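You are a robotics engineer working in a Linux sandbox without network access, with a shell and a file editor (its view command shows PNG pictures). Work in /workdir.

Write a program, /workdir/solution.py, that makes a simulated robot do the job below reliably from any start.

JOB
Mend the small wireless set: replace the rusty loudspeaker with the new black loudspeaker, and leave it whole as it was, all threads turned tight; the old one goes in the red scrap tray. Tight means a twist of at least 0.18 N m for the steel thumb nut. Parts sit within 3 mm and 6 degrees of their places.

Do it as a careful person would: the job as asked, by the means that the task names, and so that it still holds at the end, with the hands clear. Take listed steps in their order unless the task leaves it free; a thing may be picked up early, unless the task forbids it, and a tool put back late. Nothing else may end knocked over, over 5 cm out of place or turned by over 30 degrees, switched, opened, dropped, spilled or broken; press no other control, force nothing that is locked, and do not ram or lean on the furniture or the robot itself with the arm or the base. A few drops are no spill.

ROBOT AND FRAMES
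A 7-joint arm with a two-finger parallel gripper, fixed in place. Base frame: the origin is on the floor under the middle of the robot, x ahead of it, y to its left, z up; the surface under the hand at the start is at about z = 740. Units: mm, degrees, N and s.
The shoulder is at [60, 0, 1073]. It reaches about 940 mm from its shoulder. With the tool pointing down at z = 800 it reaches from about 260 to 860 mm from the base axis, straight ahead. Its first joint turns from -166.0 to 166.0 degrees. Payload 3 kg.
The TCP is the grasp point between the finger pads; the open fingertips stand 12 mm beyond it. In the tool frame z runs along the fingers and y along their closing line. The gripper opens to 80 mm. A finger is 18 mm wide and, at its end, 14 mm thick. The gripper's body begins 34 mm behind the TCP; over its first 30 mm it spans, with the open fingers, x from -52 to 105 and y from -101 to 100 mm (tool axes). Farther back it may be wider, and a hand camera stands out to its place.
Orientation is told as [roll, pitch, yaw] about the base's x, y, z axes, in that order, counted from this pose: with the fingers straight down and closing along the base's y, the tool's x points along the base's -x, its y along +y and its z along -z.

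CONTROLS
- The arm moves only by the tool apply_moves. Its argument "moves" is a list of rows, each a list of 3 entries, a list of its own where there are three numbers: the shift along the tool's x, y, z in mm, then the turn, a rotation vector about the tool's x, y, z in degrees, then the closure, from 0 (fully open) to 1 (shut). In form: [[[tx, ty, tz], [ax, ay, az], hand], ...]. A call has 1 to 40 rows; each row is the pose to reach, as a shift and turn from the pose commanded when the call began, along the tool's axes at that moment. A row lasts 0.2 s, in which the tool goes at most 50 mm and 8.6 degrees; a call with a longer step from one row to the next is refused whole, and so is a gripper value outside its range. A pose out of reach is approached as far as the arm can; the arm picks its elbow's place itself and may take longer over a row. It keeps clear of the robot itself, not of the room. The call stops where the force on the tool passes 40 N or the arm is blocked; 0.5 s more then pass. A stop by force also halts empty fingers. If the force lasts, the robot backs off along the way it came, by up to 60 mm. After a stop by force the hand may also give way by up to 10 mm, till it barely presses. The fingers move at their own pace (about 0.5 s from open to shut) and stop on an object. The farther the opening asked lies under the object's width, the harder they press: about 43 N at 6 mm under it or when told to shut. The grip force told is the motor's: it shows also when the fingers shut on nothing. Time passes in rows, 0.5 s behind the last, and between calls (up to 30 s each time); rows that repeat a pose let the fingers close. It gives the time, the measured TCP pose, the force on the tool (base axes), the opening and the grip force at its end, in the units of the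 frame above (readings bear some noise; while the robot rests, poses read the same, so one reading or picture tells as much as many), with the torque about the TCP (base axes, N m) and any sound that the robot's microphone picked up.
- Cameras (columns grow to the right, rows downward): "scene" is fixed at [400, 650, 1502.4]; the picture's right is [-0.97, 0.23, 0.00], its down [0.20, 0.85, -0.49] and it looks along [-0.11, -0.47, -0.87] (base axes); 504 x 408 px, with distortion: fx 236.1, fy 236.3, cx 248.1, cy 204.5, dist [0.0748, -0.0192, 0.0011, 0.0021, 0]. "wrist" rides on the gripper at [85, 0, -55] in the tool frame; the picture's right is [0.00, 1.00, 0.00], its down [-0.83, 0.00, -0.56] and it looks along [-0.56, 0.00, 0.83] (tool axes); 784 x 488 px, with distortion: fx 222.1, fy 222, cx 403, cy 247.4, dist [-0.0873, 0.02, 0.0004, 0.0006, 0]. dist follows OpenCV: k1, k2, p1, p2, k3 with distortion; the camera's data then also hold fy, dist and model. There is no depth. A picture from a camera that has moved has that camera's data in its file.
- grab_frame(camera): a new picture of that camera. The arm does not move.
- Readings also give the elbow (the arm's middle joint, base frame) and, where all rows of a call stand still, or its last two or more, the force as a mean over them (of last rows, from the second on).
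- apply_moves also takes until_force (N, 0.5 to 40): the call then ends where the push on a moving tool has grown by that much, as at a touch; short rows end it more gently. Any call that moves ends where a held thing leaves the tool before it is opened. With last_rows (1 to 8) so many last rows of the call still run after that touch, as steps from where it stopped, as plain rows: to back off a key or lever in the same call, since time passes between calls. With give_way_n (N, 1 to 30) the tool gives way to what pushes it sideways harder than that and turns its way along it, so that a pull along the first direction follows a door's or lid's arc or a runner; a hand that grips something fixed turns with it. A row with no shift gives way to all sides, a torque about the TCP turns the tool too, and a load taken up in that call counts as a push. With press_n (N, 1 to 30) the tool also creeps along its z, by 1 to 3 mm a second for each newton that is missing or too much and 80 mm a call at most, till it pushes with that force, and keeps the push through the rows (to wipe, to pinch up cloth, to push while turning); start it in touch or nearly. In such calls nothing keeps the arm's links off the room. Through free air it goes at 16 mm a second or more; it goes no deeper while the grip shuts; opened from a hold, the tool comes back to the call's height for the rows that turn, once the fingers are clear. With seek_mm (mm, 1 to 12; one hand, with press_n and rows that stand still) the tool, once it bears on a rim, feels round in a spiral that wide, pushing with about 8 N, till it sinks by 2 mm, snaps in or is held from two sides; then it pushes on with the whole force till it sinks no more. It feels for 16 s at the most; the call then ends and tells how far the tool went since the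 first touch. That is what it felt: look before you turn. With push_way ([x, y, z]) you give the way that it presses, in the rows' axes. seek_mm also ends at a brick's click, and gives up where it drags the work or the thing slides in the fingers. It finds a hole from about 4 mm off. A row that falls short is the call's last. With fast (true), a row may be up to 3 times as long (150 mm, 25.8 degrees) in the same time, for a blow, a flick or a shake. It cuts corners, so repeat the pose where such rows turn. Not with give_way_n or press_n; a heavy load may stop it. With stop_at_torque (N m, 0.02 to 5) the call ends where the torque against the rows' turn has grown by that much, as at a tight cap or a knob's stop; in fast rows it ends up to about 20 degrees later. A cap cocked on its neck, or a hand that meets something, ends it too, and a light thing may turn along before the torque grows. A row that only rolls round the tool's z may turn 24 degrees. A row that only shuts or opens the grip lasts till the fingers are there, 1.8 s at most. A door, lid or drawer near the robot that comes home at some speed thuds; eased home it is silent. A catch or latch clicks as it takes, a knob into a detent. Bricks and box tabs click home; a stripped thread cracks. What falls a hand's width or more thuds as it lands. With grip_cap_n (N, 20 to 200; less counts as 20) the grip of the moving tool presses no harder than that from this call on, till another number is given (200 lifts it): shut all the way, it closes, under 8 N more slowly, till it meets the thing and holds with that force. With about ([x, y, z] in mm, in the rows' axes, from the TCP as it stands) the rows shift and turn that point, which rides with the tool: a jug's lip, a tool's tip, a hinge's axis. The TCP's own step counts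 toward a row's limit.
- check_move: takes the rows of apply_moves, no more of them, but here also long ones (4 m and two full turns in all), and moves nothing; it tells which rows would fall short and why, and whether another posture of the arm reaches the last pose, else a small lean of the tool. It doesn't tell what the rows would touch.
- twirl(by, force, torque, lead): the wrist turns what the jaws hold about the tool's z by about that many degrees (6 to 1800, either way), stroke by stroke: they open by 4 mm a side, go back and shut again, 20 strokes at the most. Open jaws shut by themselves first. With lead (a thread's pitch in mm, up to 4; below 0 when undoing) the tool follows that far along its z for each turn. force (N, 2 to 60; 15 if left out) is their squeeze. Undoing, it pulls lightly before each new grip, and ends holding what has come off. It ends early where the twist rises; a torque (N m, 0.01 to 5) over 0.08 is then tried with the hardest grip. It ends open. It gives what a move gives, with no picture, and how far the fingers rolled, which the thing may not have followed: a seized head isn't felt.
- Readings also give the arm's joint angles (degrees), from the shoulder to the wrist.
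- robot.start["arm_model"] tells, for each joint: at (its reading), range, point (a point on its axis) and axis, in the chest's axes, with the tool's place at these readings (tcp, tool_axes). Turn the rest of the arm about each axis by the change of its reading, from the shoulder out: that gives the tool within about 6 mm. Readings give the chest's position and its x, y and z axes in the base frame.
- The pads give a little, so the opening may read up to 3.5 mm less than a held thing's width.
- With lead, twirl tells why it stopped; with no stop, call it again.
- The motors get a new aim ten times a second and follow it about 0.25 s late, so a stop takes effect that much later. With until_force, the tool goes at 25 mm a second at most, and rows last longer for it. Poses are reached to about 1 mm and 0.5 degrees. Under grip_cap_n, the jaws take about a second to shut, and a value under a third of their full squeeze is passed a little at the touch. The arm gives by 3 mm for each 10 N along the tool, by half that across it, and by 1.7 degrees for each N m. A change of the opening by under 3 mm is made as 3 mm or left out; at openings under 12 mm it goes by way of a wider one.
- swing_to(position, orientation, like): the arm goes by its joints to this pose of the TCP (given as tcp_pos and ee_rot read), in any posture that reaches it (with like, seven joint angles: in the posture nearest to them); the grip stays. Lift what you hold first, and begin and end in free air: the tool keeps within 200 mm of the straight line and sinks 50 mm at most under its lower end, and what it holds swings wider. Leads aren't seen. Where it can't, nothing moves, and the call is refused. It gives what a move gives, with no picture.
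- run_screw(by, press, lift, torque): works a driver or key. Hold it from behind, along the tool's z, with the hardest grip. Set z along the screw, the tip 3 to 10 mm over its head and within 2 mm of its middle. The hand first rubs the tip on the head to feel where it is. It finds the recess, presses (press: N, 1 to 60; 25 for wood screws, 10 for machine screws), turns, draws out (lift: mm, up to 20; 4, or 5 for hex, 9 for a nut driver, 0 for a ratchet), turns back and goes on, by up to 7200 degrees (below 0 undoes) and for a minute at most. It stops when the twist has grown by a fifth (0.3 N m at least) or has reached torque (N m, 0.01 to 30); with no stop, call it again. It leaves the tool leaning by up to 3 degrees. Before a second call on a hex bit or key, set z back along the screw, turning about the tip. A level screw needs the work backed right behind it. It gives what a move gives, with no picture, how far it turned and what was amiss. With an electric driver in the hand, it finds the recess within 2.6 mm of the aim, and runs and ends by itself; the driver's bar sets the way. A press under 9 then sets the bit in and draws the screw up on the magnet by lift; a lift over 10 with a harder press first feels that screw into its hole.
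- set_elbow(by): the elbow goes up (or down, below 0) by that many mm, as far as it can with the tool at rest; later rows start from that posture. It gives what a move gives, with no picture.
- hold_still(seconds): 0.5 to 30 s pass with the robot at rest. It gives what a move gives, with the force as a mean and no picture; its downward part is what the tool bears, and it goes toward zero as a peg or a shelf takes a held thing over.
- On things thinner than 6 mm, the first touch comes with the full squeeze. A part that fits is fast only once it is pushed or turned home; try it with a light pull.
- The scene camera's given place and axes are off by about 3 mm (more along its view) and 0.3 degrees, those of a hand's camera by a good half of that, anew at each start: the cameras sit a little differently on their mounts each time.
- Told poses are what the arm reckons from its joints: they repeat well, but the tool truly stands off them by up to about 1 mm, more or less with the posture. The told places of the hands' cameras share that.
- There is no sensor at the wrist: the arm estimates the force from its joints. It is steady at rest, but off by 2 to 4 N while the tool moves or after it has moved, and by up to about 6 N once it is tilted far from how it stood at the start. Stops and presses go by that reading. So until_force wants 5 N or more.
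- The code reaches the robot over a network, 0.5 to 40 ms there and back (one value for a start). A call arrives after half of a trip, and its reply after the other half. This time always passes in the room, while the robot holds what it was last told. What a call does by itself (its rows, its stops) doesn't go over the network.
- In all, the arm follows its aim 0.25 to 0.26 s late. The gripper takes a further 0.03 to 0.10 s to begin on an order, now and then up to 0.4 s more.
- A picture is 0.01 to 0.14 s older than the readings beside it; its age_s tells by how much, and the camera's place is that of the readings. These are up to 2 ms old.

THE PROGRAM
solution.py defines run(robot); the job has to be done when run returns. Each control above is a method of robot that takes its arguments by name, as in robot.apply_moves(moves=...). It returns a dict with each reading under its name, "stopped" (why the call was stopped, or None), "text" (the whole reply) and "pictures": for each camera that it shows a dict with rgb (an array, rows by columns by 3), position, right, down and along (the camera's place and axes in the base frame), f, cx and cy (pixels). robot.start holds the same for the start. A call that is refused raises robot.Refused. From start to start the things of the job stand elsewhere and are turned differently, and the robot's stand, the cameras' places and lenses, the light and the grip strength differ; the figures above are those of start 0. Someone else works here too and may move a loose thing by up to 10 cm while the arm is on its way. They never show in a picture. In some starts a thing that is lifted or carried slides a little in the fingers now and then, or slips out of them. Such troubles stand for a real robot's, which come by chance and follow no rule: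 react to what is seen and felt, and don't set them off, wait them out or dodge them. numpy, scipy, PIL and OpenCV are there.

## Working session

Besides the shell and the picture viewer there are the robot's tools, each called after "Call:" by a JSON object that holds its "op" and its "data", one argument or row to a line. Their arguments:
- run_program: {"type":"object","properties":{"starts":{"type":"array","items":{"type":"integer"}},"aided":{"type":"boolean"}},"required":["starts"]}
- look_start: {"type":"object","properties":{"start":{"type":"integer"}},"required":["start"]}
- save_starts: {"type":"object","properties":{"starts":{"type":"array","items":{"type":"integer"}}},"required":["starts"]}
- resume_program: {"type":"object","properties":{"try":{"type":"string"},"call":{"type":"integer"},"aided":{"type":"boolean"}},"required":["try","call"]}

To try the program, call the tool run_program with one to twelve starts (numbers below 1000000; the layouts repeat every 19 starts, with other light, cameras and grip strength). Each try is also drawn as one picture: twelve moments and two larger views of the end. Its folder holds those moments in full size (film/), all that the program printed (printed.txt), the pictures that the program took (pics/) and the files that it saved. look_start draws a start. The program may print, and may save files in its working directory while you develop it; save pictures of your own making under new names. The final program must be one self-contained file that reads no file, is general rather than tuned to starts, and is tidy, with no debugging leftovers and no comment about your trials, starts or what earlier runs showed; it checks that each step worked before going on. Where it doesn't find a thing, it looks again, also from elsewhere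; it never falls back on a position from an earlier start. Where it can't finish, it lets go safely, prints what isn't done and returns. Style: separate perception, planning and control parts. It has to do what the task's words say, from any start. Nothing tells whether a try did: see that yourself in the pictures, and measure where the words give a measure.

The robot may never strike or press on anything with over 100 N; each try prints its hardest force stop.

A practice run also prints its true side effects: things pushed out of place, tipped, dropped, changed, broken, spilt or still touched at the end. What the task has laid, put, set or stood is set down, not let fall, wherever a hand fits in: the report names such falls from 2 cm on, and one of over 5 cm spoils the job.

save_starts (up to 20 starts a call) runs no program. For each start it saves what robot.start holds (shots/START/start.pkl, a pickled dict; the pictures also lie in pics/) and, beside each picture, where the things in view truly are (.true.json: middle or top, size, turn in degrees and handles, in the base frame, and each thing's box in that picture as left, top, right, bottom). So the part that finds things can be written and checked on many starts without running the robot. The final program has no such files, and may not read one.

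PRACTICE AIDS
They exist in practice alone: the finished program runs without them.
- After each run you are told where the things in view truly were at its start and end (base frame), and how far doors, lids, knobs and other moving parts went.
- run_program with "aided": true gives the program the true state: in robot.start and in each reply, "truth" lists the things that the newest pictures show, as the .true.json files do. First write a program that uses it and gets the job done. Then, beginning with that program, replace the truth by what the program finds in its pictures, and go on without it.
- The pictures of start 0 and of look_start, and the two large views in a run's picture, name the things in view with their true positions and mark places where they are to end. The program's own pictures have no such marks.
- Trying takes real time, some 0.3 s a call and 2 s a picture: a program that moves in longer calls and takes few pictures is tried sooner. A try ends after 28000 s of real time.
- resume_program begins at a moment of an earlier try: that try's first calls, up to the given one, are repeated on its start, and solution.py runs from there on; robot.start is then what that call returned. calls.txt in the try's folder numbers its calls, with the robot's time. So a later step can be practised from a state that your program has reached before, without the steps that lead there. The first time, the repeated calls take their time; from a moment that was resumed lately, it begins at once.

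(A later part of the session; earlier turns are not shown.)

```bash
cd /workdir && cat src/f_job.py
```

```text
# =============================================================================
# The job
# =============================================================================

class Lookout:
    """Takes the hand camera to where it can see things."""

    SURVEY_HEIGHT = TABLE + 320

    def __init__(self, robot, arm, scene):
        self.robot, self.arm, self.scene = robot, arm, scene
        self.kinematics = arm.kinematics
        self.camera = WristCamera(robot.start)
        self.tracker = Tracker(scene)

    def look(self):
        return self.camera.view(self.robot.grab_frame(camera="wrist")["pictures"]["wrist"], self.arm.width)

    def look_from(self, position, twist=0.0, pitch=0.0):
        yaw = self.kinematics.polar(position)[1] - twist
        self.arm.travel(self.kinematics.drawn_in(tool_frame(position, yaw, pitch)))
        return self.look()

    def survey(self):
        """Find the set, calibrate the camera on it, then find the tray and the new loudspeaker and map the bench."""
        scene = self.scene
        bearings = [-20, 15, 50]
        if self.kinematics.polar(self.arm.pose[:3, 3])[1] > 15:
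            bearings.reverse()
        self.arm.open(80)
        views = [self.look_from(self.kinematics.place(540, bearing, self.SURVEY_HEIGHT)) for bearing in bearings]
        cover = self._scan(views, COVER, TABLE + SEATS["cover"], 0.55)
        scene.cabinet = scene.add("cabinet", CABINET, raised(cover, -SEATS["cover"]))
        scene.cover = scene.add_seated("back cover", COVER)
        nuts = [scene.add_seated("thumb nut", NUT, side * STUD_U) for side in (-1, 1)]
        self._calibrate()
        for view in views:
            view.camera = view.tool @ self.camera.mount
        self.tracker.learn_colours(views)
        speaker = scene.add("new loudspeaker", NEW_SPEAKER, self._scan(views, NEW_SPEAKER, TABLE, Tracker.SURE))
        scene.tray = scene.add("scrap tray", TRAY, self._scan(views, TRAY, TABLE, Tracker.LIKELY))
        scene.bench = BenchMap(views, self.tracker.palette, scene.things())
        return nuts, speaker

    def _scan(self, views, shape, height, enough):
        """Search the whole bench for a shape, adding views until it is found."""
        further = [(660, 35), (660, 0), (540, -55), (420, 0), (420, 50), (540, 85)]
        sightings = []
        while True:
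            for view in views[len(sightings):]:
                ahead = self.kinematics.place(620, self.kinematics.polar(view.tool[:3, 3])[1], height)
                finder = Finder([view], shape, self.tracker.palette, self.scene.things())
                sightings.append(finder.search(frame(ahead), 380, shape.symmetry / 2)[0])
            if best_of(sightings).rating >= enough:
                return best_of(sightings).pose
            if not further:
                raise Trouble(f"the {shape.name} was not found")
            views.append(self.look_from(self.kinematics.place(*further.pop(0), self.SURVEY_HEIGHT)))

    def _calibrate(self):
        """Look at the cover's slots from all round to learn where the camera sits on the hand."""
        scene = self.scene
        for _ in range(3):
            views = [self.look_from(carry(scene.cabinet.pose, (along, 0, height)), twist, pitch)
                     for along, height, twist, pitch in ((50, 190, 90, 0), (0, 200, 0, -15), (-50, 190, 0, 0),
                                                         (-50, 190, -90, 0), (50, 190, -180, 0), (0, 230, 0, 25))]
            pose = Finder(views[-1:], COVER).search(scene.cover.pose, 140, 30)[0].pose
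            pose = self.camera.calibrate(views, COVER, pose).pose
            pose = best_of(Finder(views, COVER).refine(pose @ frame((slots * SLOT_PITCH, 0, 0)), reaches=(1.5,))
                           for slots in range(-4, 5)).pose
            sighting = self.camera.calibrate(views, COVER, pose)
            scene.place_cabinet(sighting.pose)
            if sighting.rating > 0.78:
                return
            self.camera.mount = self.camera.told_mount
        raise Trouble("the camera could not be calibrated")

    def look_into_cabinet(self):
        """A view from above in which the cabinet shows."""
        self.arm.open(80)
        for height, twist in ((200, 0), (260, -90), (320, 0), (320, 90)):
            before = self.scene.cabinet.pose
            view = self.look_from(carry(before, UP * height), twist, 15)
            if self.tracker.spot_cabinet(view) and gap(before, self.scene.cabinet.pose) < 30:
                return view
        raise Trouble("the cabinet was not found")

    def locate(self, part):
        """Find a part from where the hand is, or else from other viewpoints."""
        if not self.tracker.spot(part, self.look()):
            self.search(part)

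    def search(self, part):
        """Look for a part from over where it was last, then from farther round."""
        self.arm.open(80)
        centre = part.pose[:3, 3] * (1, 1, 0)
        radius, bearing = self.kinematics.polar(centre)
        viewpoints = [(centre, 210, 0), (centre, 210, -150), (centre, 290, -70), (centre, 290, 70)]
        viewpoints += [(self.kinematics.place(max(radius + outward, 400), bearing + aside, 0), 260, 0)
                       for aside in (0, -20, 20, -40, 40) for outward in (-130, 130)]
        for position, height, twist in viewpoints:
            view = self.look_from(position + UP * (TABLE + height), twist, 15)
            if part.astray:
                self.tracker.spot_cabinet(view)
            if not part.seated:
                part.pose = shifted(part.pose, (position - part.pose[:3, 3]) * (1, 1, 0))
            if self.tracker.spot(part, view, radius=0.8 * height):
                return
        raise Trouble(f"the {part.name} was not found")


class Handler:
    """Picks parts up, puts them down and works them on and off the studs."""

    NUT_TORQUE = 0.28       # N m; well over the 0.18 asked for, since the arm feels torque only roughly
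    STROKE = 290.0
    PROBES = [np.zeros(3)] + [radius * direction(360 * (k + 0.5 * (radius > 2)) / count)
                              for radius, count in ((1.4, 6), (2.7, 10)) for k in range(count)]

    def __init__(self, arm, scene, lookout, planner):
        self.arm, self.scene, self.lookout, self.planner = arm, scene, lookout, planner
        self.tracker = lookout.tracker

    # ---- taking -------------------------------------------------------------

    def _reach_for(self, part, grasp):
        """Bring the open fingers round a part; gives up if that is not where it was thought to be."""
        arm, tool, grip = self.arm, grasp.tool, grasp.grip
        in_cabinet = self.scene.over_cabinet(part.pose)
        low = max(TABLE + STUD_TOP + 26 - tool[2, 3], 30) if in_cabinet else 30
        high = TABLE + 220 - tool[2, 3] if in_cabinet else 110
        planned = part.pose
        arm.open(grip.opening)
        for hover in (self.planner.kinematics.drawn_in(raised(tool, high)), raised(tool, low)):
            arm.travel(hover)
            viewpoint = arm.aim
            self.lookout.locate(part)
            change = twist_of(inverse(planned) @ part.pose)
            if arm.aim is not viewpoint or np.linalg.norm(change[:3]) > 8 or np.linalg.norm(change[3:]) > 6:
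                return False
        if part.shape.symmetry or part.kind == "speaker":
            tool = part.pose @ inverse(planned) @ tool
        else:
            tool = shifted(tool, carry(part.pose, UP * grip.height) - carry(planned, UP * grip.height))
        if gap(arm.aim, tool) > 1.5:
            arm.move(raised(tool, low))
        touched = arm.feel(raised(tool, 10), 9, step=5)
        if not touched:
            arm.aim = arm.pose
            touched = arm.feel(tool, 9, step=3) and arm.pose[2, 3] > tool[2, 3] + 2
        if touched:
            arm.move(raised(arm.aim, tool[2, 3] + low - arm.aim[2, 3]))
        return not touched

    def grip(self, part, choose):
        """Shut the fingers on a part; `choose` plans the grasp."""
        arm = self.arm
        for _ in range(8):
            grasp = choose(part, arm.aim)
            if grasp is None:
                raise Trouble(f"the hand cannot get at the {part.name}")
            part.grip = grasp.grip
            if self._reach_for(part, grasp):
                if arm.shut(part.grip.width):
                    return
                arm.open(part.grip.opening)
                arm.move(raised(arm.aim, 90))
                part.astray = not part.seated
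        raise Trouble(f"the {part.name} could not be gripped")

    def take(self, part, choose):
        """Grip a part, free it from the cabinet if it is in there, and lift it."""
        arm = self.arm
        self.grip(part, choose)
        seated, pose = part.seated, part.pose
        if seated and part.kind == "nut":
            pose = self._unscrew(part)
        gripped = arm.aim
        part.in_hand = inverse(arm.pose) @ pose
        part.in_hand = shifted(part.in_hand, (0, -carry(part.in_hand, UP * 0.8 * part.grip.height)[1], 0))
        part.seated = part.astray = False
        if seated and part.kind == "clamp":
            self._level_hand(part)
        rise = TABLE + STUD_TOP + 12 - lowest(part.shape, arm.pose @ part.in_hand)
        if not self.scene.over_cabinet(pose):
            arm.move(raised(arm.aim, 25))
        elif arm.feel(raised(arm.aim, max(rise, 10)), 14, step=5):
            arm.move(gripped)
            self.let_go()
            raise Trouble(f"the {part.name} does not come free")
        self.tracker.measure_held(self.lookout.look())

    def _level_hand(self, clamp):
        """Raise a clamp on its stud while the hand, which had to tip into the cabinet, comes level."""
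        arm = self.arm
        level, pivot = clamp_grip(clamp.pose, tool_angles(arm.aim)[0])
        swing = twist_of(inverse(frame(pivot)) @ level @ inverse(arm.aim) @ frame(pivot))
        clamp.in_hand = inverse(level) @ raised(clamp.pose, -4)
        arm.follow([raised(moved(arm.aim, swing * share, frame(pivot)), (CLAMP_BITE + 11) * share)
                    for share in (1 / 3, 2 / 3, 1)])

    # ---- putting down -------------------------------------------------------

    def lose(self, part):
        """Note that the part is no longer in the fingers."""
        pose = self.arm.pose @ part.in_hand
        part.pose = frame((*pose[:2, 3], TABLE), yaw_of(pose))
        part.in_hand, part.astray = None, True

    def let_go(self):
        """Open the fingers and draw the hand up."""
        arm, part = self.arm, self.scene.held
        self.lose(part)
        arm.open(part.grip.opening)
        over_studs = TABLE + STUD_TOP + 60 - arm.aim[2, 3] if self.scene.over_cabinet(part.pose) else 0
        arm.move(raised(arm.aim, max(over_studs, 80)))

    def lower_and_let_go(self):
        """Leave the held part on whatever is under it."""
        self.arm.feel(raised(self.arm.aim, TABLE - self.arm.aim[2, 3]), 7, step=4)
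        self.let_go()

    def _carry(self, tool):
        part = self.scene.held
        self.arm.travel(tool, hanging=max(12, tool[2, 3] - lowest(part.shape, tool @ part.in_hand)))

    def _lower(self, placing):
        """Lower the held part until it touches; tells whether that was at the right height."""
        arm, part = self.arm, self.scene.held
        tool = placing.tool(part)
        if not arm.feel(raised(tool, 7), 8, step=5):
            arm.feel(raised(tool, -5), 5, step=1.5)
        landed = arm.pose[2, 3] < tool[2, 3] + 5
        if not landed:
            arm.move(raised(tool, 60))
        return landed

    def park(self):
        """Set the held part down on bare bench, as nearly upright as the grip allows."""
        part, avoid = self.scene.held, []
        for _ in range(6):
            placing = self.planner.parking_place(part, self.arm.aim, avoid)
            if placing is None:
                break
            self._carry(raised(placing.tool(part), 45))
            if not self.tracker.measure_held(self.lookout.look()):
                continue
            if self._lower(placing):
                self.let_go()
                part.astray = not placing.upright
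                return self.lookout.locate(part)
            avoid.append((part.shape, placing.spot))
        raise Trouble(f"no place was found for the {part.name}")

    def lay_in_tray(self):
        """Under a leaning hand the loudspeaker lands on its edge, then levels itself between the loosened fingers."""
        arm, part, tray = self.arm, self.scene.held, self.scene.tray
        for _ in range(4):
            before = tray.pose
            placing = self.planner.place_in_tray(part, arm.aim)
            if placing is None:
                raise Trouble("the hand cannot reach into the tray")
            self._carry(raised(placing.tool(part), 85))
            view = self.lookout.look()
            steady = self.tracker.measure_held(view)
            self.tracker.spot(tray, view)
            if steady and gap(before, tray.pose) < 5 and self._lower(placing):
                if not placing.upright:
                    arm.feel(placing.spot @ placing.attitude @ inverse(part.in_hand), 15, grip_cap_n=20)
                self.let_go()
                part.pose = raised(part.pose, TRAY_FLOOR)
                return
        raise Trouble("the old loudspeaker did not get into the tray")

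    # ---- fitting ------------------------------------------------------------

    def insert(self):
        """Bring the held part onto its seat and let it go."""
        arm, scene, part = self.arm, self.scene, self.scene.held
        top = STUD_TOP - SEATS[part.kind]
        for _ in range(4):
            way, before = self.planner.way_to_seat(part, arm.aim), scene.cabinet.pose
            if way is None:
                raise Trouble(f"the hand cannot bring the {part.name} to its seat")
            turn, short = way

            def over_seat(height):
                return raised(turned(scene.seat_of(part), turn), height) @ inverse(part.in_hand)

            self._carry(over_seat(top + 60))
            view = self.lookout.look()
            steady = self.tracker.measure_held(view)
            self.tracker.spot_cabinet(view)
            if steady and gap(before, scene.cabinet.pose) < 8:
                break
        entry = 4.0 if part.kind == "speaker" else top
        self._carry(over_seat(top + 12))
        if entry < top and arm.feel(over_seat(entry + 12), 9, step=5):
            raise Trouble(f"something is in the way of the {part.name}")
        tool = self._thread(over_seat, entry)
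        if part.kind == "nut":
            arm.feel(raised(tool, THREAD - 3), 6, step=1.5)
        elif part.kind != "speaker" and not arm.feel(raised(tool, short + 6), 14, step=5):
            arm.feel(raised(tool, short or -4), 7, step=1.5)
        self.let_go()

    def _thread(self, over_seat, entry):
        """Feel the held part past the height at which it has to be lined up; returns the tool's pose at the seat."""
        arm = self.arm
        for number, offset in enumerate(self.PROBES):
            if number % 3 == 0:
                view = self.lookout.look()
                if not self.tracker.measure_held(view):
                    break
                self.tracker.follow_cabinet(view)
            tool = shifted(over_seat(0), offset)
            arm.settle(raised(tool, entry + 3))
            arm.feel(raised(tool, entry - 6), 6, step=1.5)
            if arm.pose[2, 3] < tool[2, 3] + entry - 2.8:
                return tool
            arm.move(raised(arm.aim, 10))
        raise Trouble(f"the {self.scene.held.name} does not go onto its seat")

    # ---- nuts ---------------------------------------------------------------

    def _rise(self, nut):
        return nut.pose[2, 3] - self.scene.seat_of(nut)[2, 3]

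    def _stroke(self, nut, way, **options):
        """Turn the gripped nut as far as the wrist goes, following its thread; returns the turns made and whether it stopped."""
        angle = float(np.clip(way * self.STROKE, *self.arm.roll_room()))
        rise = self._rise(nut)
        turn, stopped = self.arm.roll(angle, rise - np.clip(rise - angle / 360, 0, THREAD), **options)
        nut.pose = raised(nut.pose, np.clip(rise - turn / 360, 0, THREAD) - rise)
        return abs(turn) / 360, stopped

    def _wind_back(self, nut, way):
        """Open the fingers and roll them back round the nut for the next stroke."""
        arm = self.arm
        arm.open(36)
        arm.move(shifted(arm.aim, carry(nut.pose, UP * GRIPS["nut"].height) - arm.aim[:3, 3]))
        arm.roll(float(np.clip(-way * self.STROKE, *arm.roll_room())))

    def _unscrew(self, nut):
        """Turn the gripped nut until a light pull lifts it; returns its pose then."""
        arm, grip = self.arm, GRIPS["nut"]
        nut.pose = raised(nut.pose, -self._rise(nut))
        for turns, squeeze, pull in ((THREAD + 0.6, 30, 6), (2, 60, 6), (4, 60, 7), (3, 60, 8)):
            turns -= self._stroke(nut, -1)[0]
            while turns > 0:
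                self._wind_back(nut, -1)
                if not arm.shut(grip.width, squeeze):
                    raise Trouble("a thumb nut is not between the fingers")
                turns -= self._stroke(nut, -1)[0]
            arm.shut(grip.width)
            gripped = arm.aim
            if not arm.feel(raised(gripped, 12), pull, step=1.5):
                return frame(carry(arm.pose, UP * grip.height))
            arm.move(gripped)
        raise Trouble("a thumb nut does not come off")

    def screw_down(self, nut):
        """Turn a nut that rests on its stud down and tight."""
        arm, grip = self.arm, GRIPS["nut"]
        self.grip(nut, self.planner.grasp_on_seat)
        for _ in range(20):
            _, stopped = self._stroke(nut, 1, stop_at_torque=self.NUT_TORQUE, grip_cap_n=22)
            self._wind_back(nut, 1)
            if stopped and self._tighten():
                arm.open(grip.opening)
                arm.move(raised(arm.aim, 40))
                if self.tracker.on_seat(nut, self.lookout.look()) and self._rise(nut) < THREAD / 2:
                    return
                break
            if not arm.shut(grip.width, 22):
                break
        raise Trouble("a thumb nut is not tight")

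    def _tighten(self):
        """Twist the nut with the hardest grip, then feel twice that it holds the torque."""
        arm = self.arm
        if not arm.shut(GRIPS["nut"].width):
            return False
        arm.roll(30, step=6)
        for _ in range(2):
            arm.open(32)
            if not (arm.shut(GRIPS["nut"].width) and arm.roll(48, step=6, stop_at_torque=self.NUT_TORQUE)[1]):
                return False
        return True


class Job:
    """The steps of the repair.  Each can be begun again from wherever a mishap has left its part."""

    ATTEMPTS = 6

    def __init__(self, robot):
        kinematics = Kinematics(robot.start)
        self.scene = Scene()
        self.arm = Arm(robot, kinematics)
        self.lookout = Lookout(robot, self.arm, self.scene)
        self.tracker = self.lookout.tracker
        self.planner = Planner(self.scene, kinematics)
        self.handler = Handler(self.arm, self.scene, self.lookout, self.planner)
        self.nuts = self.shelf = self.clamps = self.old = self.new = None

    def stages(self):
        return [("find the set, the new loudspeaker and the tray", self.survey),
                ("take off the thumb nuts and the back cover", self.open_back),
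                ("take out the shelf and the clamps", self.clear_inside),
                ("lay the old loudspeaker in the scrap tray", lambda: self.persist(self.scrap, self.old)),
                ("fit the new loudspeaker", lambda: self.persist(self.fit, self.new)),
                ("put back the clamps, the shelf and the back cover", self.refill),
                ("turn the thumb nuts tight", self.close_back),
                ("check the result", self.inspect)]

    def survey(self):
        self.nuts, self.new = self.lookout.survey()

    def open_back(self):
        for part in (*self.nuts, self.scene.cover):
            self.persist(self.put_aside, part)

    def clear_inside(self):
        """The new loudspeaker and the shelf are to sit turned as the old one and the shelf sit now."""
        scene = self.scene
        view = self.lookout.look_into_cabinet()
        self.shelf = scene.add_seated("shelf", SHELF)
        finder = self.tracker.finder([view], self.shelf)
        turn = max((0, 180), key=lambda turn: finder.askew(turned(self.shelf.pose, turn)).rating)
        self.shelf.seat, self.shelf.pose = turned(self.shelf.seat, turn), turned(self.shelf.pose, turn)
        self.persist(self.put_aside, self.shelf)
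        self.clamps = [scene.add_seated("clamp", CLAMP, side * STUD_U) for side in (-1, 1)]
        self.old = scene.add_seated("old loudspeaker", OLD_SPEAKER)
        self.tracker.spot(self.old, self.lookout.look_into_cabinet())
        self.old.seat = self.new.seat = turned(self.old.seat, yaw_of(self.old.pose) - yaw_of(scene.cabinet.pose))
        for clamp in self.clamps:
            self.persist(self.put_aside, clamp)

    def refill(self):
        for part in (*self.clamps, self.shelf, self.scene.cover):
            self.persist(self.fit, part)

    def close_back(self):
        for nut in self.nuts:
            self.persist(self.fasten, nut)

    def inspect(self):
        self.lookout.search(self.old)
        self.persist(self.scrap, self.old)
        view = self.lookout.look_into_cabinet()
        for part in (self.scene.cover, *self.nuts):
            if not self.tracker.on_seat(part, view):
                raise Trouble(f"the {part.name} does not show on its seat")

    # ---- steps for one part -------------------------------------------------

    def persist(self, step, part):
        """Do a step, sorting things out and beginning again when it goes wrong."""
        for attempt in range(self.ATTEMPTS):
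            try:
                if attempt:
                    self.regroup(part)
                return step(part)
            except Trouble as trouble:
                if isinstance(trouble, Dropped) and self.scene.held:
                    self.handler.lose(part)
                if attempt == self.ATTEMPTS - 1:
                    raise

    def regroup(self, part):
        """Get the hand empty and clear, and see where the part is."""
        self.withdraw()
        if self.scene.held:
            self.handler.park()
        else:
            part.seated, part.astray = False, True
            self.lookout.search(part)

    def withdraw(self):
        """Draw the hand straight up, with what it holds."""
        arm, part = self.arm, self.scene.held
        arm.aim = arm.pose
        if part is None:
            arm.open(max(arm.width + 8, 20) if arm.width < 72 else 80)
        hanging = 30 if part is None else arm.aim[2, 3] - lowest(part.shape, arm.aim @ part.in_hand)
        rise = Arm.CLEAR + hanging - arm.aim[2, 3]
        if rise > 0:
            arm.feel(raised(arm.aim, rise), 20, step=5)

    def put_aside(self, part):
        if self.scene.over_cabinet(part.pose):
            self.handler.take(part, self.planner.any_grasp)
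            self.handler.park()

    def scrap(self, part):
        scene = self.scene
        self.lookout.search(scene.tray)
        if not scene.in_tray(part):
            self.handler.take(part, self.planner.any_grasp)
            self.handler.lay_in_tray()
            self.lookout.locate(part)
            self.lookout.locate(scene.tray)
            if not scene.in_tray(part):
                raise Trouble(f"the {part.name} does not lie in the tray")

    def fit(self, part):
        if part.seated:
            return
        for _ in range(5):
            if self.planner.grasp_for_fitting(part, self.arm.aim) is not None:
                break
            self.handler.take(part, self.planner.any_grasp)
            self.handler.park()
        self.handler.take(part, self.planner.grasp_for_fitting)
        self.handler.insert()
        self.lookout.locate(part)
        if not part.seated:
            raise Trouble(f"the {part.name} does not sit right")

    def fasten(self, nut):
        self.fit(nut)
        self.handler.screw_down(nut)

    def give_up(self):
        """Leave nothing in the fingers and the hand clear."""
        for action in (self.withdraw, self.handler.park, self.handler.lower_and_let_go, self.withdraw):
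            try:
                if self.scene.held or action == self.withdraw:
                    action()
            except Trouble:
                if self.scene.held and not self.arm.holding:
                    self.handler.lose(self.scene.held)


def run(robot):
    job = Job(robot)
    stages = job.stages()
    for number, (_, stage) in enumerate(stages):
        try:
            stage()
        except (Trouble, robot.Refused) as trouble:
            job.give_up()
            print(f"Stopped: {trouble}.  Not done: " + "; ".join(name for name, _ in stages[number:]) + ".")
            return
    print("The set is mended.")
```

```bash
cd /workdir && cat src/d_planning.py src/e_control.py
```

```text
# =============================================================================
# Planning
# =============================================================================

class Kinematics:
    """Joint angles for tool poses, with the elbow as nearly straight up as can be."""

    LEAST_BEND, EASY_BEND = 42.0, 60.0      # of the elbow; a stretched arm feels and moves less well
    FREE = [0, 1, 3, 4, 5, 6]

    def __init__(self, start):
        model = start["arm_model"]
        self.points = np.array(model["point"]) + start["chest position"]
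        self.axes = unit(np.array(model["axis"]))
        self.at, self.limits = np.array(model["at"]), np.array(model["range"])
        self.tool = tool_frame(start["tcp_pos"], *start["ee_rot"][::-1])
        self.foot = self.points[0] * (1, 1, 0)

    def polar(self, position):
        """Distance and bearing from the first joint's axis."""
        offset = (position - self.foot)[:2]
        return float(np.linalg.norm(offset)), heading(offset)

    def place(self, radius, bearing, height):
        return self.foot + radius * direction(bearing) + UP * height

    def twist(self, tool, near=None):
        """The tool's turn against the arm's plane, which is roughly the last joint's angle."""
        near = self.limits[6].mean() if near is None else near
        return near + wrap(self.polar(tool[:3, 3])[1] - tool_angles(tool)[0] - near)

    def _chain(self, joints):
        turn, shift, points, axes = np.eye(3), np.zeros(3), [], []
        for point, axis, angle in zip(self.points, self.axes, np.radians(joints - self.at)):
            points.append(turn @ point + shift)
            axes.append(turn @ axis)
            turn = turn @ cv2.Rodrigues(axis * angle)[0]
            shift = points[-1] - turn @ point
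        return turn @ self.tool[:3, :3], turn @ self.tool[:3, 3] + shift, np.array(points), np.array(axes)

    def posture(self, tool):
        """The joint angles that reach the pose with some room to spare, or None."""
        middle, half_range = self.limits.mean(axis=1), np.ptp(self.limits, axis=1) / 2
        for swivel in (0, -20, 20):
            joints = self._solve(tool, swivel)
            if joints is None:
                return None
            joints = middle + wrap(joints - middle)
            if np.all(np.abs(joints - middle) < half_range - 7):
                return joints
        return None

    def _solve(self, tool, swivel):
        joints = np.array([self.polar(tool[:3, 3])[1], 25, swivel, 90, 0, 65, self.twist(tool)], float)
        for _ in range(25):
            turn, position, points, axes = self._chain(joints)
            error = np.r_[tool[:3, 3] - position, 300 * cv2.Rodrigues(tool[:3, :3] @ turn.T)[0].ravel()]
            if np.linalg.norm(error) < 0.3:
                return joints if joints[3] > self.LEAST_BEND else None
            slopes = np.c_[np.cross(axes, position - points), 300 * axes][self.FREE]
            step = np.degrees(np.linalg.solve(slopes @ slopes.T + 20 * np.eye(6), slopes @ error))
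            joints[self.FREE] += step * min(1, 25 / np.abs(step).max())
        return None

    def strain(self, tool):
        """How awkward the pose is for the arm; infinite if it is out of reach."""
        joints = self.posture(tool)
        if joints is None:
            return np.inf
        return 0.6 * max(self.EASY_BEND - joints[3], 0) + 0.15 * abs(joints[2])

    def drawn_in(self, tool):
        """The pose, brought toward the robot as far as needed to be in easy reach."""
        inward = -direction(self.polar(tool[:3, 3])[1])
        for distance in range(0, 400, 10):
            if self.strain(shifted(tool, inward * distance)) < 7:
                return shifted(tool, inward * distance)
        raise Trouble("a viewpoint is out of reach")


class Grip:
    """How a kind of part is held: TCP height over its foot, finger opening, width when shut (None if unknown)."""

    def __init__(self, height, opening, width):
        self.height, self.opening, self.width = height, opening, width


GRIPS = {"nut": Grip(14.5, 44, 25.0), "cover": Grip(19.0, 44, 21.0), "shelf": Grip(22.0, 20, 9.5),
         "clamp": Grip(45.0, 28, 14.5), "speaker": Grip(49.0, 72, 51.0)}
GRABS = {"nut": Grip(8.0, 44, None), "clamp": Grip(20.0, 74, None)}     # for a part that lies any way round
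CLAMP_PITCH, CLAMP_ROLL, CLAMP_BITE = 24.0, 13.5, 10.5
SPEAKER_YAWS = (60, 120, 240, 300)                  # tool yaws at which the hand fits into the cabinet
BARRELS = {"nut": (6, 9, 15), "clamp": (20, 38, 48)}    # start, best place and end of what can be pinched, along the axis
LANDINGS = {"nut": (0, 8, 16, 24, 48, 60, 90, 98, 106), "clamp": (0, 10, 20, 30)}   # tilts from which it settles well


def clamp_grip(pose, yaw, roll=0.0):
    """The tool pose that holds the top of a clamp's tube and leans away from the stud above it.

    Returns the pose and the middle of the gripped length.
    """
    pivot = carry(pose, (0, 0, 48 - CLAMP_BITE / 2))
    in_tool = np.array([2.5, 0, 12]) + tool_frame((0, 0, 0), 0, CLAMP_PITCH)[2, :3] * CLAMP_BITE / 2
    tool = tool_frame((0, 0, 0), yaw, CLAMP_PITCH, roll)
    return shifted(tool, pivot - carry(tool, in_tool)), pivot


def lowest(shape, pose):
    return float(carry(pose, shape.corners)[:, 2].min())


def headroom(tool, shape, pose):
    """How far the hand stays over the surface on which the shape rests at `pose`."""
    return min(lowest(hand_shape(44), tool), lowest(CAMERA, tool) - 2) - lowest(shape, pose)


def leant(in_hand, angle):
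    """The attitude of a held part when the hand leans by the angle from where it holds the part upright."""
    return leaning(inverse(in_hand), angle) @ in_hand


class Grasp:
    """Where and how to shut the fingers on a part."""

    def __init__(self, tool, grip):
        self.tool, self.grip = tool, grip


class Placing:
    """Where to put the held part down, and in which attitude it gets there."""

    def __init__(self, spot, attitude):
        self.spot, self.attitude = spot, attitude
        self.upright = tilt_of(attitude) < 1

    def tool(self, part):
        """The tool's pose when the part first touches."""
        pose = self.spot @ self.attitude
        return raised(pose, self.spot[2, 3] - lowest(part.shape, pose)) @ inverse(part.in_hand)


class Planner:
    """Chooses grasps and places.  Its methods return None where there is no way."""

    def __init__(self, scene, kinematics):
        self.scene, self.kinematics = scene, kinematics

    def clearance(self, tool, opening, *skipped):
        """The room between the hand and everything else but the table."""
        clouds = [carry(pose, shape.cloud) for shape, pose in self.scene.things(*skipped)
                  if gap(pose, tool) < shape.extent + 150 + 250 * np.hypot(*tool[:2, 2])]
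        points = carry(inverse(tool), np.vstack(clouds + [self.scene.bench.clutter]))
        points = points[(np.abs(points[:, :2]).max(axis=1) < 140) & (np.abs(points[:, 2] + 130) < 175)]
        if not len(points):
            return 30.0
        return min(30.0, hand_shape(opening).distance(points).min(), CAMERA.distance(points).min())

    def choose(self, options, opening, now, skipped=(), least=1.0):
        """The best choice among (penalty, tool poses, choice) options whose poses are in reach and clear."""
        kinematics = self.kinematics
        best, cheapest = None, np.inf
        for penalty, tools, choice in sorted(options, key=lambda option: option[0]):
            if penalty >= cheapest:
                break
            twists = np.array([kinematics.twist(tool) for tool in (now, *tools)])
            cost = penalty + 0.1 * np.maximum(np.abs(twists[1:] + 45) - 110, 0).sum() + 0.02 * np.abs(np.diff(twists)).sum()
            if cost >= cheapest:
                continue
            room = min(self.clearance(tool, opening, *skipped) for tool in tools)
            cost += 20 - min(room, 20)
            if room >= least and cost < cheapest:
                cost += max(kinematics.strain(raised(tool, lift)) for tool in tools for lift in (0, 90))
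                if cost < cheapest:
                    best, cheapest = choice, cost
        return best

    def _choose_grasp(self, tools, grip, now, skipped, least=1.0):
        options = [(penalty, [tool], Grasp(tool, grip)) for penalty, tool in tools]
        return self.choose(options, grip.opening, now, skipped, least)

    # ---- grasps: each helper gives (penalty, tool pose) pairs -----------------

    def _from_above(self, part):
        """The usual ways to hold a part."""
        if part.kind == "clamp":
            return [(0, clamp_grip(part.pose, yaw)[0]) for yaw in self._yaws()]
        if part.kind == "shelf":
            turns = [(0, 0), (0, 180)]
        elif part.kind == "cover":
            turns = [(0.5 * abs(off), side + off) for side in (90, 270) for off in (0, -20, 20, -45, 45)]
        else:
            turns = [(0, yaw - yaw_of(part.pose)) for yaw in self._yaws()]
        return [(penalty, part.pose @ tool_frame(UP * GRIPS[part.kind].height, turn)) for penalty, turn in turns]

    def _yaws(self, step=15):
        return yaw_of(self.scene.cabinet.pose) + np.arange(0, 360, step)

    def _into_cabinet(self, speaker_pose):
        position = carry(speaker_pose, UP * GRIPS["speaker"].height)
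        return [(0, tool_frame(position, yaw_of(self.scene.cabinet.pose) + turn, 2.0)) for turn in SPEAKER_YAWS]

    def _pinches(self, part):
        """Holds across a small part's axis; best are those that let it be set down most nearly upright."""
        start, best, end = BARRELS[part.kind]
        barrel = np.arange(start + 0.25, end, 0.5)[:, None] * UP
        way = heading(part.pose[:3, 2])
        yaws = (way, way + 180) if 10 < tilt_of(part.pose) < 170 else self._yaws(45)
        for yaw, pitch, across, along in product(yaws, range(-32, 57, 4), (-5, -2.5, 0, 2.5, 5), (1, 4, 6, 8, 9.5)):
            tool = tool_frame(carry(part.pose, UP * best), yaw, pitch) @ frame((-across, 0, -along))
            in_hand = inverse(tool) @ part.pose
            bite = 0.5 * np.all(np.abs(carry(in_hand, barrel)[:, ::2] - (0, 3)) < 9, axis=1).sum()
            if bite >= 4.5 and headroom(tool, part.shape, part.pose) > 1.0:
                attitude = self._righted(part.shape, in_hand, 2.0)
                if attitude is not None:
                    yield tilt_of(attitude) + 3 * max(12 - bite, 0) + abs(across) + 0.05 * abs(pitch), tool

    def _grabs(self, part):
        """Holds by which a small part that lies awkwardly can be taken to a better place."""
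        middle = carry(part.pose, UP * GRABS[part.kind].height)
        for yaw, pitch, offset in product(self._yaws(), range(-24, 49, 8), (0, -5, 5)):
            tool = tool_frame(middle + offset * direction(yaw), yaw, pitch) @ frame((0, 0, -4))
            lift = max(2 - headroom(tool, part.shape, part.pose), 0)
            if lift < 8:
                yield 0.3 * abs(pitch) + abs(offset) + lift, raised(tool, lift)

    @staticmethod
    def _righted(shape, in_hand, room):
        """The most nearly upright attitude in which the hand can set a part down without touching the bench."""
        axis = in_hand[:3, 2]
        side = 1 if axis[0] > 0 else -1         # the way the hand is pitched when the part is upright
        for tilt in LANDINGS.get(shape.name, (0,)):
            for attitude in (leant(in_hand, -side * tilt), leant(in_hand, side * tilt)):
                tool = attitude @ inverse(in_hand)
                if tool[2, 2] < -0.4 and headroom(tool, shape, attitude) > room:
                    return attitude
        return None

    def grasp_on_seat(self, part, now):
        """The grasp for a part that sits in the cabinet."""
        scene = self.scene
        if part.kind == "nut":
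            position = carry(part.pose, UP * GRIPS["nut"].height)
            tools = [(0, tool_frame(position, self.kinematics.polar(position)[1] + 45))]
        elif part.kind == "clamp":
            outward = yaw_of(scene.cabinet.pose) + (0 if part.seat[0, 3] > 0 else 180)
            tools = [(2 * abs(swing - 125), clamp_grip(part.pose, outward - side * swing, side * CLAMP_ROLL)[0])
                     for side in (-1, 1) for swing in (125, 121, 129)]
        elif part.kind == "speaker":
            tools = self._into_cabinet(part.pose)
        else:
            tools = self._from_above(part)
        stack = [other for other in scene.parts if other.seated] + [scene.cabinet]
        return self._choose_grasp(tools, GRIPS[part.kind], now, stack)

    def any_grasp(self, part, now):
        """A grasp by which to carry a part off, however it lies."""
        if part.seated:
            return self.grasp_on_seat(part, now)
        grip = GRIPS[part.kind]
        grasp = None if part.toppled else self._choose_grasp(self._from_above(part), grip, now, [part])
        if part.kind in GRABS:
            grasp = (grasp or self._choose_grasp(self._pinches(part), grip, now, [part], 0.5)
                     or self._choose_grasp(self._grabs(part), GRABS[part.kind], now, [part], 0.5))
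        return grasp

    def grasp_for_fitting(self, part, now):
        """A grasp on a part on the bench that also suits its seat."""
        if part.toppled or self.scene.over_cabinet(part.pose):
            return None
        grip, seat = GRIPS[part.kind], self.scene.seat_of(part)
        if part.kind in GRABS:
            return self._choose_grasp(self._from_above(part), grip, now, [part])
        to_seat = seat @ inverse(part.pose)
        if part.kind == "speaker":
            tools = [(penalty, inverse(to_seat) @ tool) for penalty, tool in self._into_cabinet(seat)]
        else:
            tools = self._from_above(part)
        options = [(penalty, [tool, to_seat @ tool], Grasp(tool, grip)) for penalty, tool in tools
                   if self.clearance(tool, grip.opening, part) > 1]
        return self.choose(options, grip.opening, now, [part], least=-2.0)

    # ---- places -------------------------------------------------------------

    def way_to_seat(self, part, now):
        """By how much the held part is to be turned on its seat, and how near to the seat the hand can bring it."""
        seat = self.scene.seat_of(part)
        small = part.kind in GRABS
        for height in range(0, 40 if small else 10, 2):
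            options = [(0, [raised(turned(seat, turn), height) @ inverse(part.in_hand)], (turn, height))
                       for turn in (range(0, 360, 5) if small else (0,))]
            choice = self.choose(options, part.grip.opening, now, least=1.0 if small else -2.0)
            if choice:
                return choice
        return None

    def place_in_tray(self, part, now):
        """Where the tray is far off, the hand leans outward to reach it."""
        tray = self.scene.tray.pose
        outward = self.kinematics.polar(tray[:3, 3])[1]
        held_yaw = tool_angles(inverse(part.in_hand))[0]
        ways = [(turn, 0, shift) for turn in range(0, 360, 15) for shift in (0, 8)]
        ways += [way for lean in range(6, 37, 3) for way in ((0, -lean, 8), (180, lean, 8))]
        options = []
        for turn, lean, shift in ways:
            spot = frame(tray[:3, 3] + UP * TRAY_FLOOR - direction(outward) * shift, outward + turn - held_yaw)
            placing = Placing(spot, leant(part.in_hand, lean))
            options.append((abs(lean) + 0.3 * shift, [spot @ placing.attitude @ inverse(part.in_hand)], placing))
        return self.choose(options, part.grip.opening, now)

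    def parking_place(self, part, now, avoid=()):
        """A place on bare bench for the held part that leaves room for the larger parts still to come.

        A part that cannot be set upright yet is left with the hand turned sideways,
        where the wrist is freest to pitch for the next try.
        """
        scene, bench = self.scene, self.scene.bench
        attitude = self._righted(part.shape, part.in_hand, 0.5) if part.grip.width else None
        if attitude is None:
            attitude = shifted(part.pose, -part.pose[:3, 3])
        free = bench.bare.copy()
        for shape, pose in [*scene.things(), *avoid]:
            free &= ~bench.footprint(shape, pose, 15)
        if scene.cover.seated:
            for shape in (COVER, SHELF):
                if shape.extent > part.shape.extent:
                    for pose in self._spots(shape, free)[:1]:
                        free &= ~bench.footprint(shape, pose, 10)
        spots = self._spots(part.shape, free, part.seat if part.kind == "clamp" else None, tilt_of(attitude) > 1)
        for least, spot in product((12.0, 4.0), spots):
            options = []
            for turn in range(0, 360, 180 if part.shape.symmetry else 15):
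                placing = Placing(turned(spot, turn), attitude)
                tool = placing.tool(part)
                options.append((0 if placing.upright else 0.2 * abs(self.kinematics.twist(tool) + 90), [tool], placing))
            placing = self.choose(options, part.grip.opening, now, least=least)
            if placing:
                return placing
        return None

    def _spots(self, shape, free, seat=None, roomy=False):
        """Poses within the free cells, the best first; the way from the seat is not to lead far over the cabinet."""
        bench = self.scene.bench

        def distances(cells):
            return cv2.distanceTransform(cells.astype(np.uint8), cv2.DIST_L2, 5) * bench.CELL

        radius = np.linalg.norm((bench.points - self.kinematics.foot)[..., :2], axis=-1)
        to_cabinet = distances(~bench.footprint(CABINET, self.scene.cabinet.pose))
        small = shape.extent < 100
        cost = (0.1 if small else -0.01) * to_cabinet + 0.5 * np.maximum(130 - to_cabinet, 0)
        cost += 0.2 * np.maximum(np.abs(radius - 585) - 65, 0) + 60 * cv2.blur(bench.mat.astype(np.float32), (21, 21))
        if seat is not None:
            ways = unit(carry(inverse(self.scene.cabinet.pose @ seat), bench.points)[..., :2])
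            cost += 0.5 * (((115, 80) - np.sign(ways) * seat[:2, 3]) / (np.abs(ways) + 1e-6)).min(axis=-1)
        room, wanted = distances(free), 110 if roomy else 45 if small else 25
        middle, size = len(bench.AXIS) // 2, int(shape.extent / bench.CELL) + 2
        window = slice(middle - size, middle + size + 1)
        spots = []
        for yaw in bench.facing + np.arange(0, 180, 15 if shape.symmetry else 180):
            margin = cv2.erode(room, bench.footprint(shape, frame(yaw=yaw))[window, window].astype(np.uint8))
            total = np.where((margin > 8) & (radius > 330) & (radius < 740),
                             cost + 1.5 * np.maximum(wanted - margin, 0), np.inf)[::2, ::2]
            for index in np.argsort(total, axis=None)[:1200:6]:
                if np.isfinite(total.flat[index]):
                    spots.append((total.flat[index], *bench.points[::2, ::2].reshape(-1, 3)[index], yaw))
        return [frame(spot[1:4], spot[4]) for spot in sorted(spots)[:300]]


# =============================================================================
# Control
# =============================================================================

def fractions(rows):
    """Shares of a move after each row, for a move worth `rows` full rows that starts and ends gently."""
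    if rows <= 1:
        return np.ones(1)
    ends = [0.35, 0.7] if rows > 3 else [0.5]
    speeds = np.array(ends + [1.0] * max(0, int(np.ceil(rows - 2 * sum(ends)))) + ends[::-1])
    return np.cumsum(speeds) / speeds.sum()


def straight(start, end, step=40.0, turn=8.0):
    twist = twist_of(inverse(start) @ end)
    rows = max(np.linalg.norm(twist[:3]) / step, np.linalg.norm(twist[3:]) / turn)
    return [start @ motion(twist * share) for share in fractions(rows)]


class Arm:
    """Moves the tool to poses given in the base frame."""

    FULL_GRIP = 200
    CLEAR = TABLE + STUD_TOP + 30       # things are carried with their foot at this height

    def __init__(self, robot, kinematics):
        self.robot, self.kinematics = robot, kinematics
        self.reading = robot.start
        self.aim = self.pose            # the pose last commanded
        self.closure = 0.0
        self.holding = None             # the least finger width at which the held part is still there

    @property
    def pose(self):
        return tool_frame(self.reading["tcp_pos"], *self.reading["ee_rot"][::-1])

    @property
    def width(self):
        return self.reading["grip_width"]

    def _take_reading(self, reply):
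        """Keep the reply; tells whether the call was stopped."""
        self.reading = reply
        if reply["stopped"]:
            self.aim = self.pose
        if self.holding and self.width < self.holding:
            self.holding = None
            raise Dropped("the part has left the fingers")
        return bool(reply["stopped"])

    def follow(self, poses, **options):
        """Go through the poses, one a row; tells whether the last one was reached without a stop."""
        while poses:
            twists = [twist_of(inverse(self.aim) @ pose) for pose in poses[:40]]
            count = next((k for k, twist in enumerate(twists) if np.linalg.norm(twist[3:]) > 170), len(twists))
            rows = [[twist[:3].tolist(), twist[3:].tolist(), self.closure] for twist in twists[:count]]
            self.aim, poses = poses[count - 1], poses[count:]
            if self._take_reading(self.robot.apply_moves(moves=rows, **options)):
                return False
        return True

    def move(self, target, step=30.0):
        """A move through free air."""
        self._insist(self.follow(straight(self.aim, target, step) + [target]), target)

    def _insist(self, finished, target):
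        if not finished or np.linalg.norm(self.pose[:3, 3] - target[:3, 3]) > 8:
            self.aim = self.pose
            raise Trouble("the arm was stopped on its way")

    def feel(self, target, force, step=2.0, **options):
        """A move that ends at a touch; tells whether there was one."""
        return not self.follow(straight(self.aim, target, step, turn=3.0), until_force=force, **options)

    def settle(self, target, hop=8.0, within=0.3):
        """Come down exactly to the target, making up for the joints' friction by small hops."""
        self.move(raised(target, hop))
        for attempt in range(3):
            if attempt:
                self.aim = self.pose
                self.follow(straight(self.aim, raised(target, hop), 10))
            else:
                self.aim = self.pose
            self.follow(straight(self.aim, target, 10))
            if gap(self.pose, target) < within:
                break
        self.aim = raised(target, self.pose[2, 3] - target[2, 3])

    def travel(self, target, hanging=12.0):
        """Up, across and down to the target, with something `hanging` that far under the TCP."""
        start = self.aim
        if gap(start, target) < 25 and np.linalg.norm(twist_of(inverse(start) @ target)[3:]) < 10:
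            return self.move(target, 40)
        height = self.CLEAR + hanging + (0 if self.holding else 45)
        first, last = (raised(pose, max(0, height - pose[2, 3])) for pose in (start, target))
        if self.kinematics.posture(last) is None:
            last = self.kinematics.drawn_in(last)
        poses = straight(start, first) if first[2, 3] > start[2, 3] + 1 else []
        if not self.holding:
            self._insist(self.follow(poses), first)
            poses = []
        if self.holding or not self._swing(last):
            poses += self._arc(first, last)
        if np.linalg.norm(last[:3, 3] - target[:3, 3]) > 1:
            poses += straight(last, target)
        if poses:
            self._insist(self.follow(poses + [target]), target)

    def _swing(self, target):
        """Go by the joints, which also sets the elbow upright again; tells whether there was a way."""
        try:
            reply = self.robot.swing_to(position=target[:3, 3].tolist(), orientation=tool_angles(target)[::-1].tolist(),
                                        like=self.kinematics.posture(target).tolist())
        except self.robot.Refused:
            return False
        self.aim = target
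        self._insist(not self._take_reading(reply), target)
        return True

    def _arc(self, start, end):
        """A path round the robot's base on which the last joint stays within its range."""
        postures = self.reading["joint angles"], self.kinematics.posture(end)
        ends = np.array([[*self.kinematics.polar(pose[:3, 3]), pose[2, 3], self.kinematics.twist(pose, joints[6]),
                          *tool_angles(pose)[1:]] for pose, joints in zip((start, end), postures)])

        def between(share):
            radius, bearing, height, twist, pitch, roll = ends[0] + share * (ends[1] - ends[0])
            return tool_frame(self.kinematics.place(radius, bearing, height), bearing - twist, pitch, roll)

        samples = [between(share) for share in np.linspace(0, 1, 21)]
        steps = np.array([twist_of(inverse(a) @ b) for a, b in zip(samples, samples[1:])])
        rows = 20 * max(np.linalg.norm(steps[:, :3], axis=1).max() / 44, np.linalg.norm(steps[:, 3:], axis=1).max() / 8.2)
        return [between(share) for share in fractions(rows)]

    def open(self, width):
        self.holding = None
        if abs(self.closure - (1 - width / 80)) > 1e-3:
            self.closure = 1 - width / 80
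            self.follow([self.aim])

    def shut(self, expected, force=FULL_GRIP):
        """Shut the fingers; tells whether they hold something of the expected width, or anything if that is None."""
        self.closure = 1.0
        self.follow([self.aim], grip_cap_n=force)
        if expected is None or self.width > expected + 2.5:
            self.follow([self.aim] * 3)
        if expected is None:
            self.holding = 4.0 if self.width > 4 else None
        else:
            self.holding = expected - 5 if abs(self.width - expected) < 2.5 else None
        return self.holding is not None

    def roll(self, angle, advance=0.0, step=24.0, **options):
        """Turn about the tool's z while advancing along it; returns the angle turned and whether it was stopped."""
        count = max(1, int(np.ceil(abs(angle) / step)))
        rows = [[[0, 0, advance * k / count], [0, 0, angle * k / count], self.closure] for k in range(1, count + 1)]
        before = self.reading["joint angles"][6]
        self.aim = self.aim @ motion((0, 0, advance, 0, 0, angle))
        stopped = self._take_reading(self.robot.apply_moves(moves=rows, **options))
        return (self.reading["joint angles"][6] - before if stopped else angle), stopped

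    def roll_room(self):
        """How far the tool may roll backward and forward."""
        return self.kinematics.limits[6] + (16, -16) - self.reading["joint angles"][6]
```

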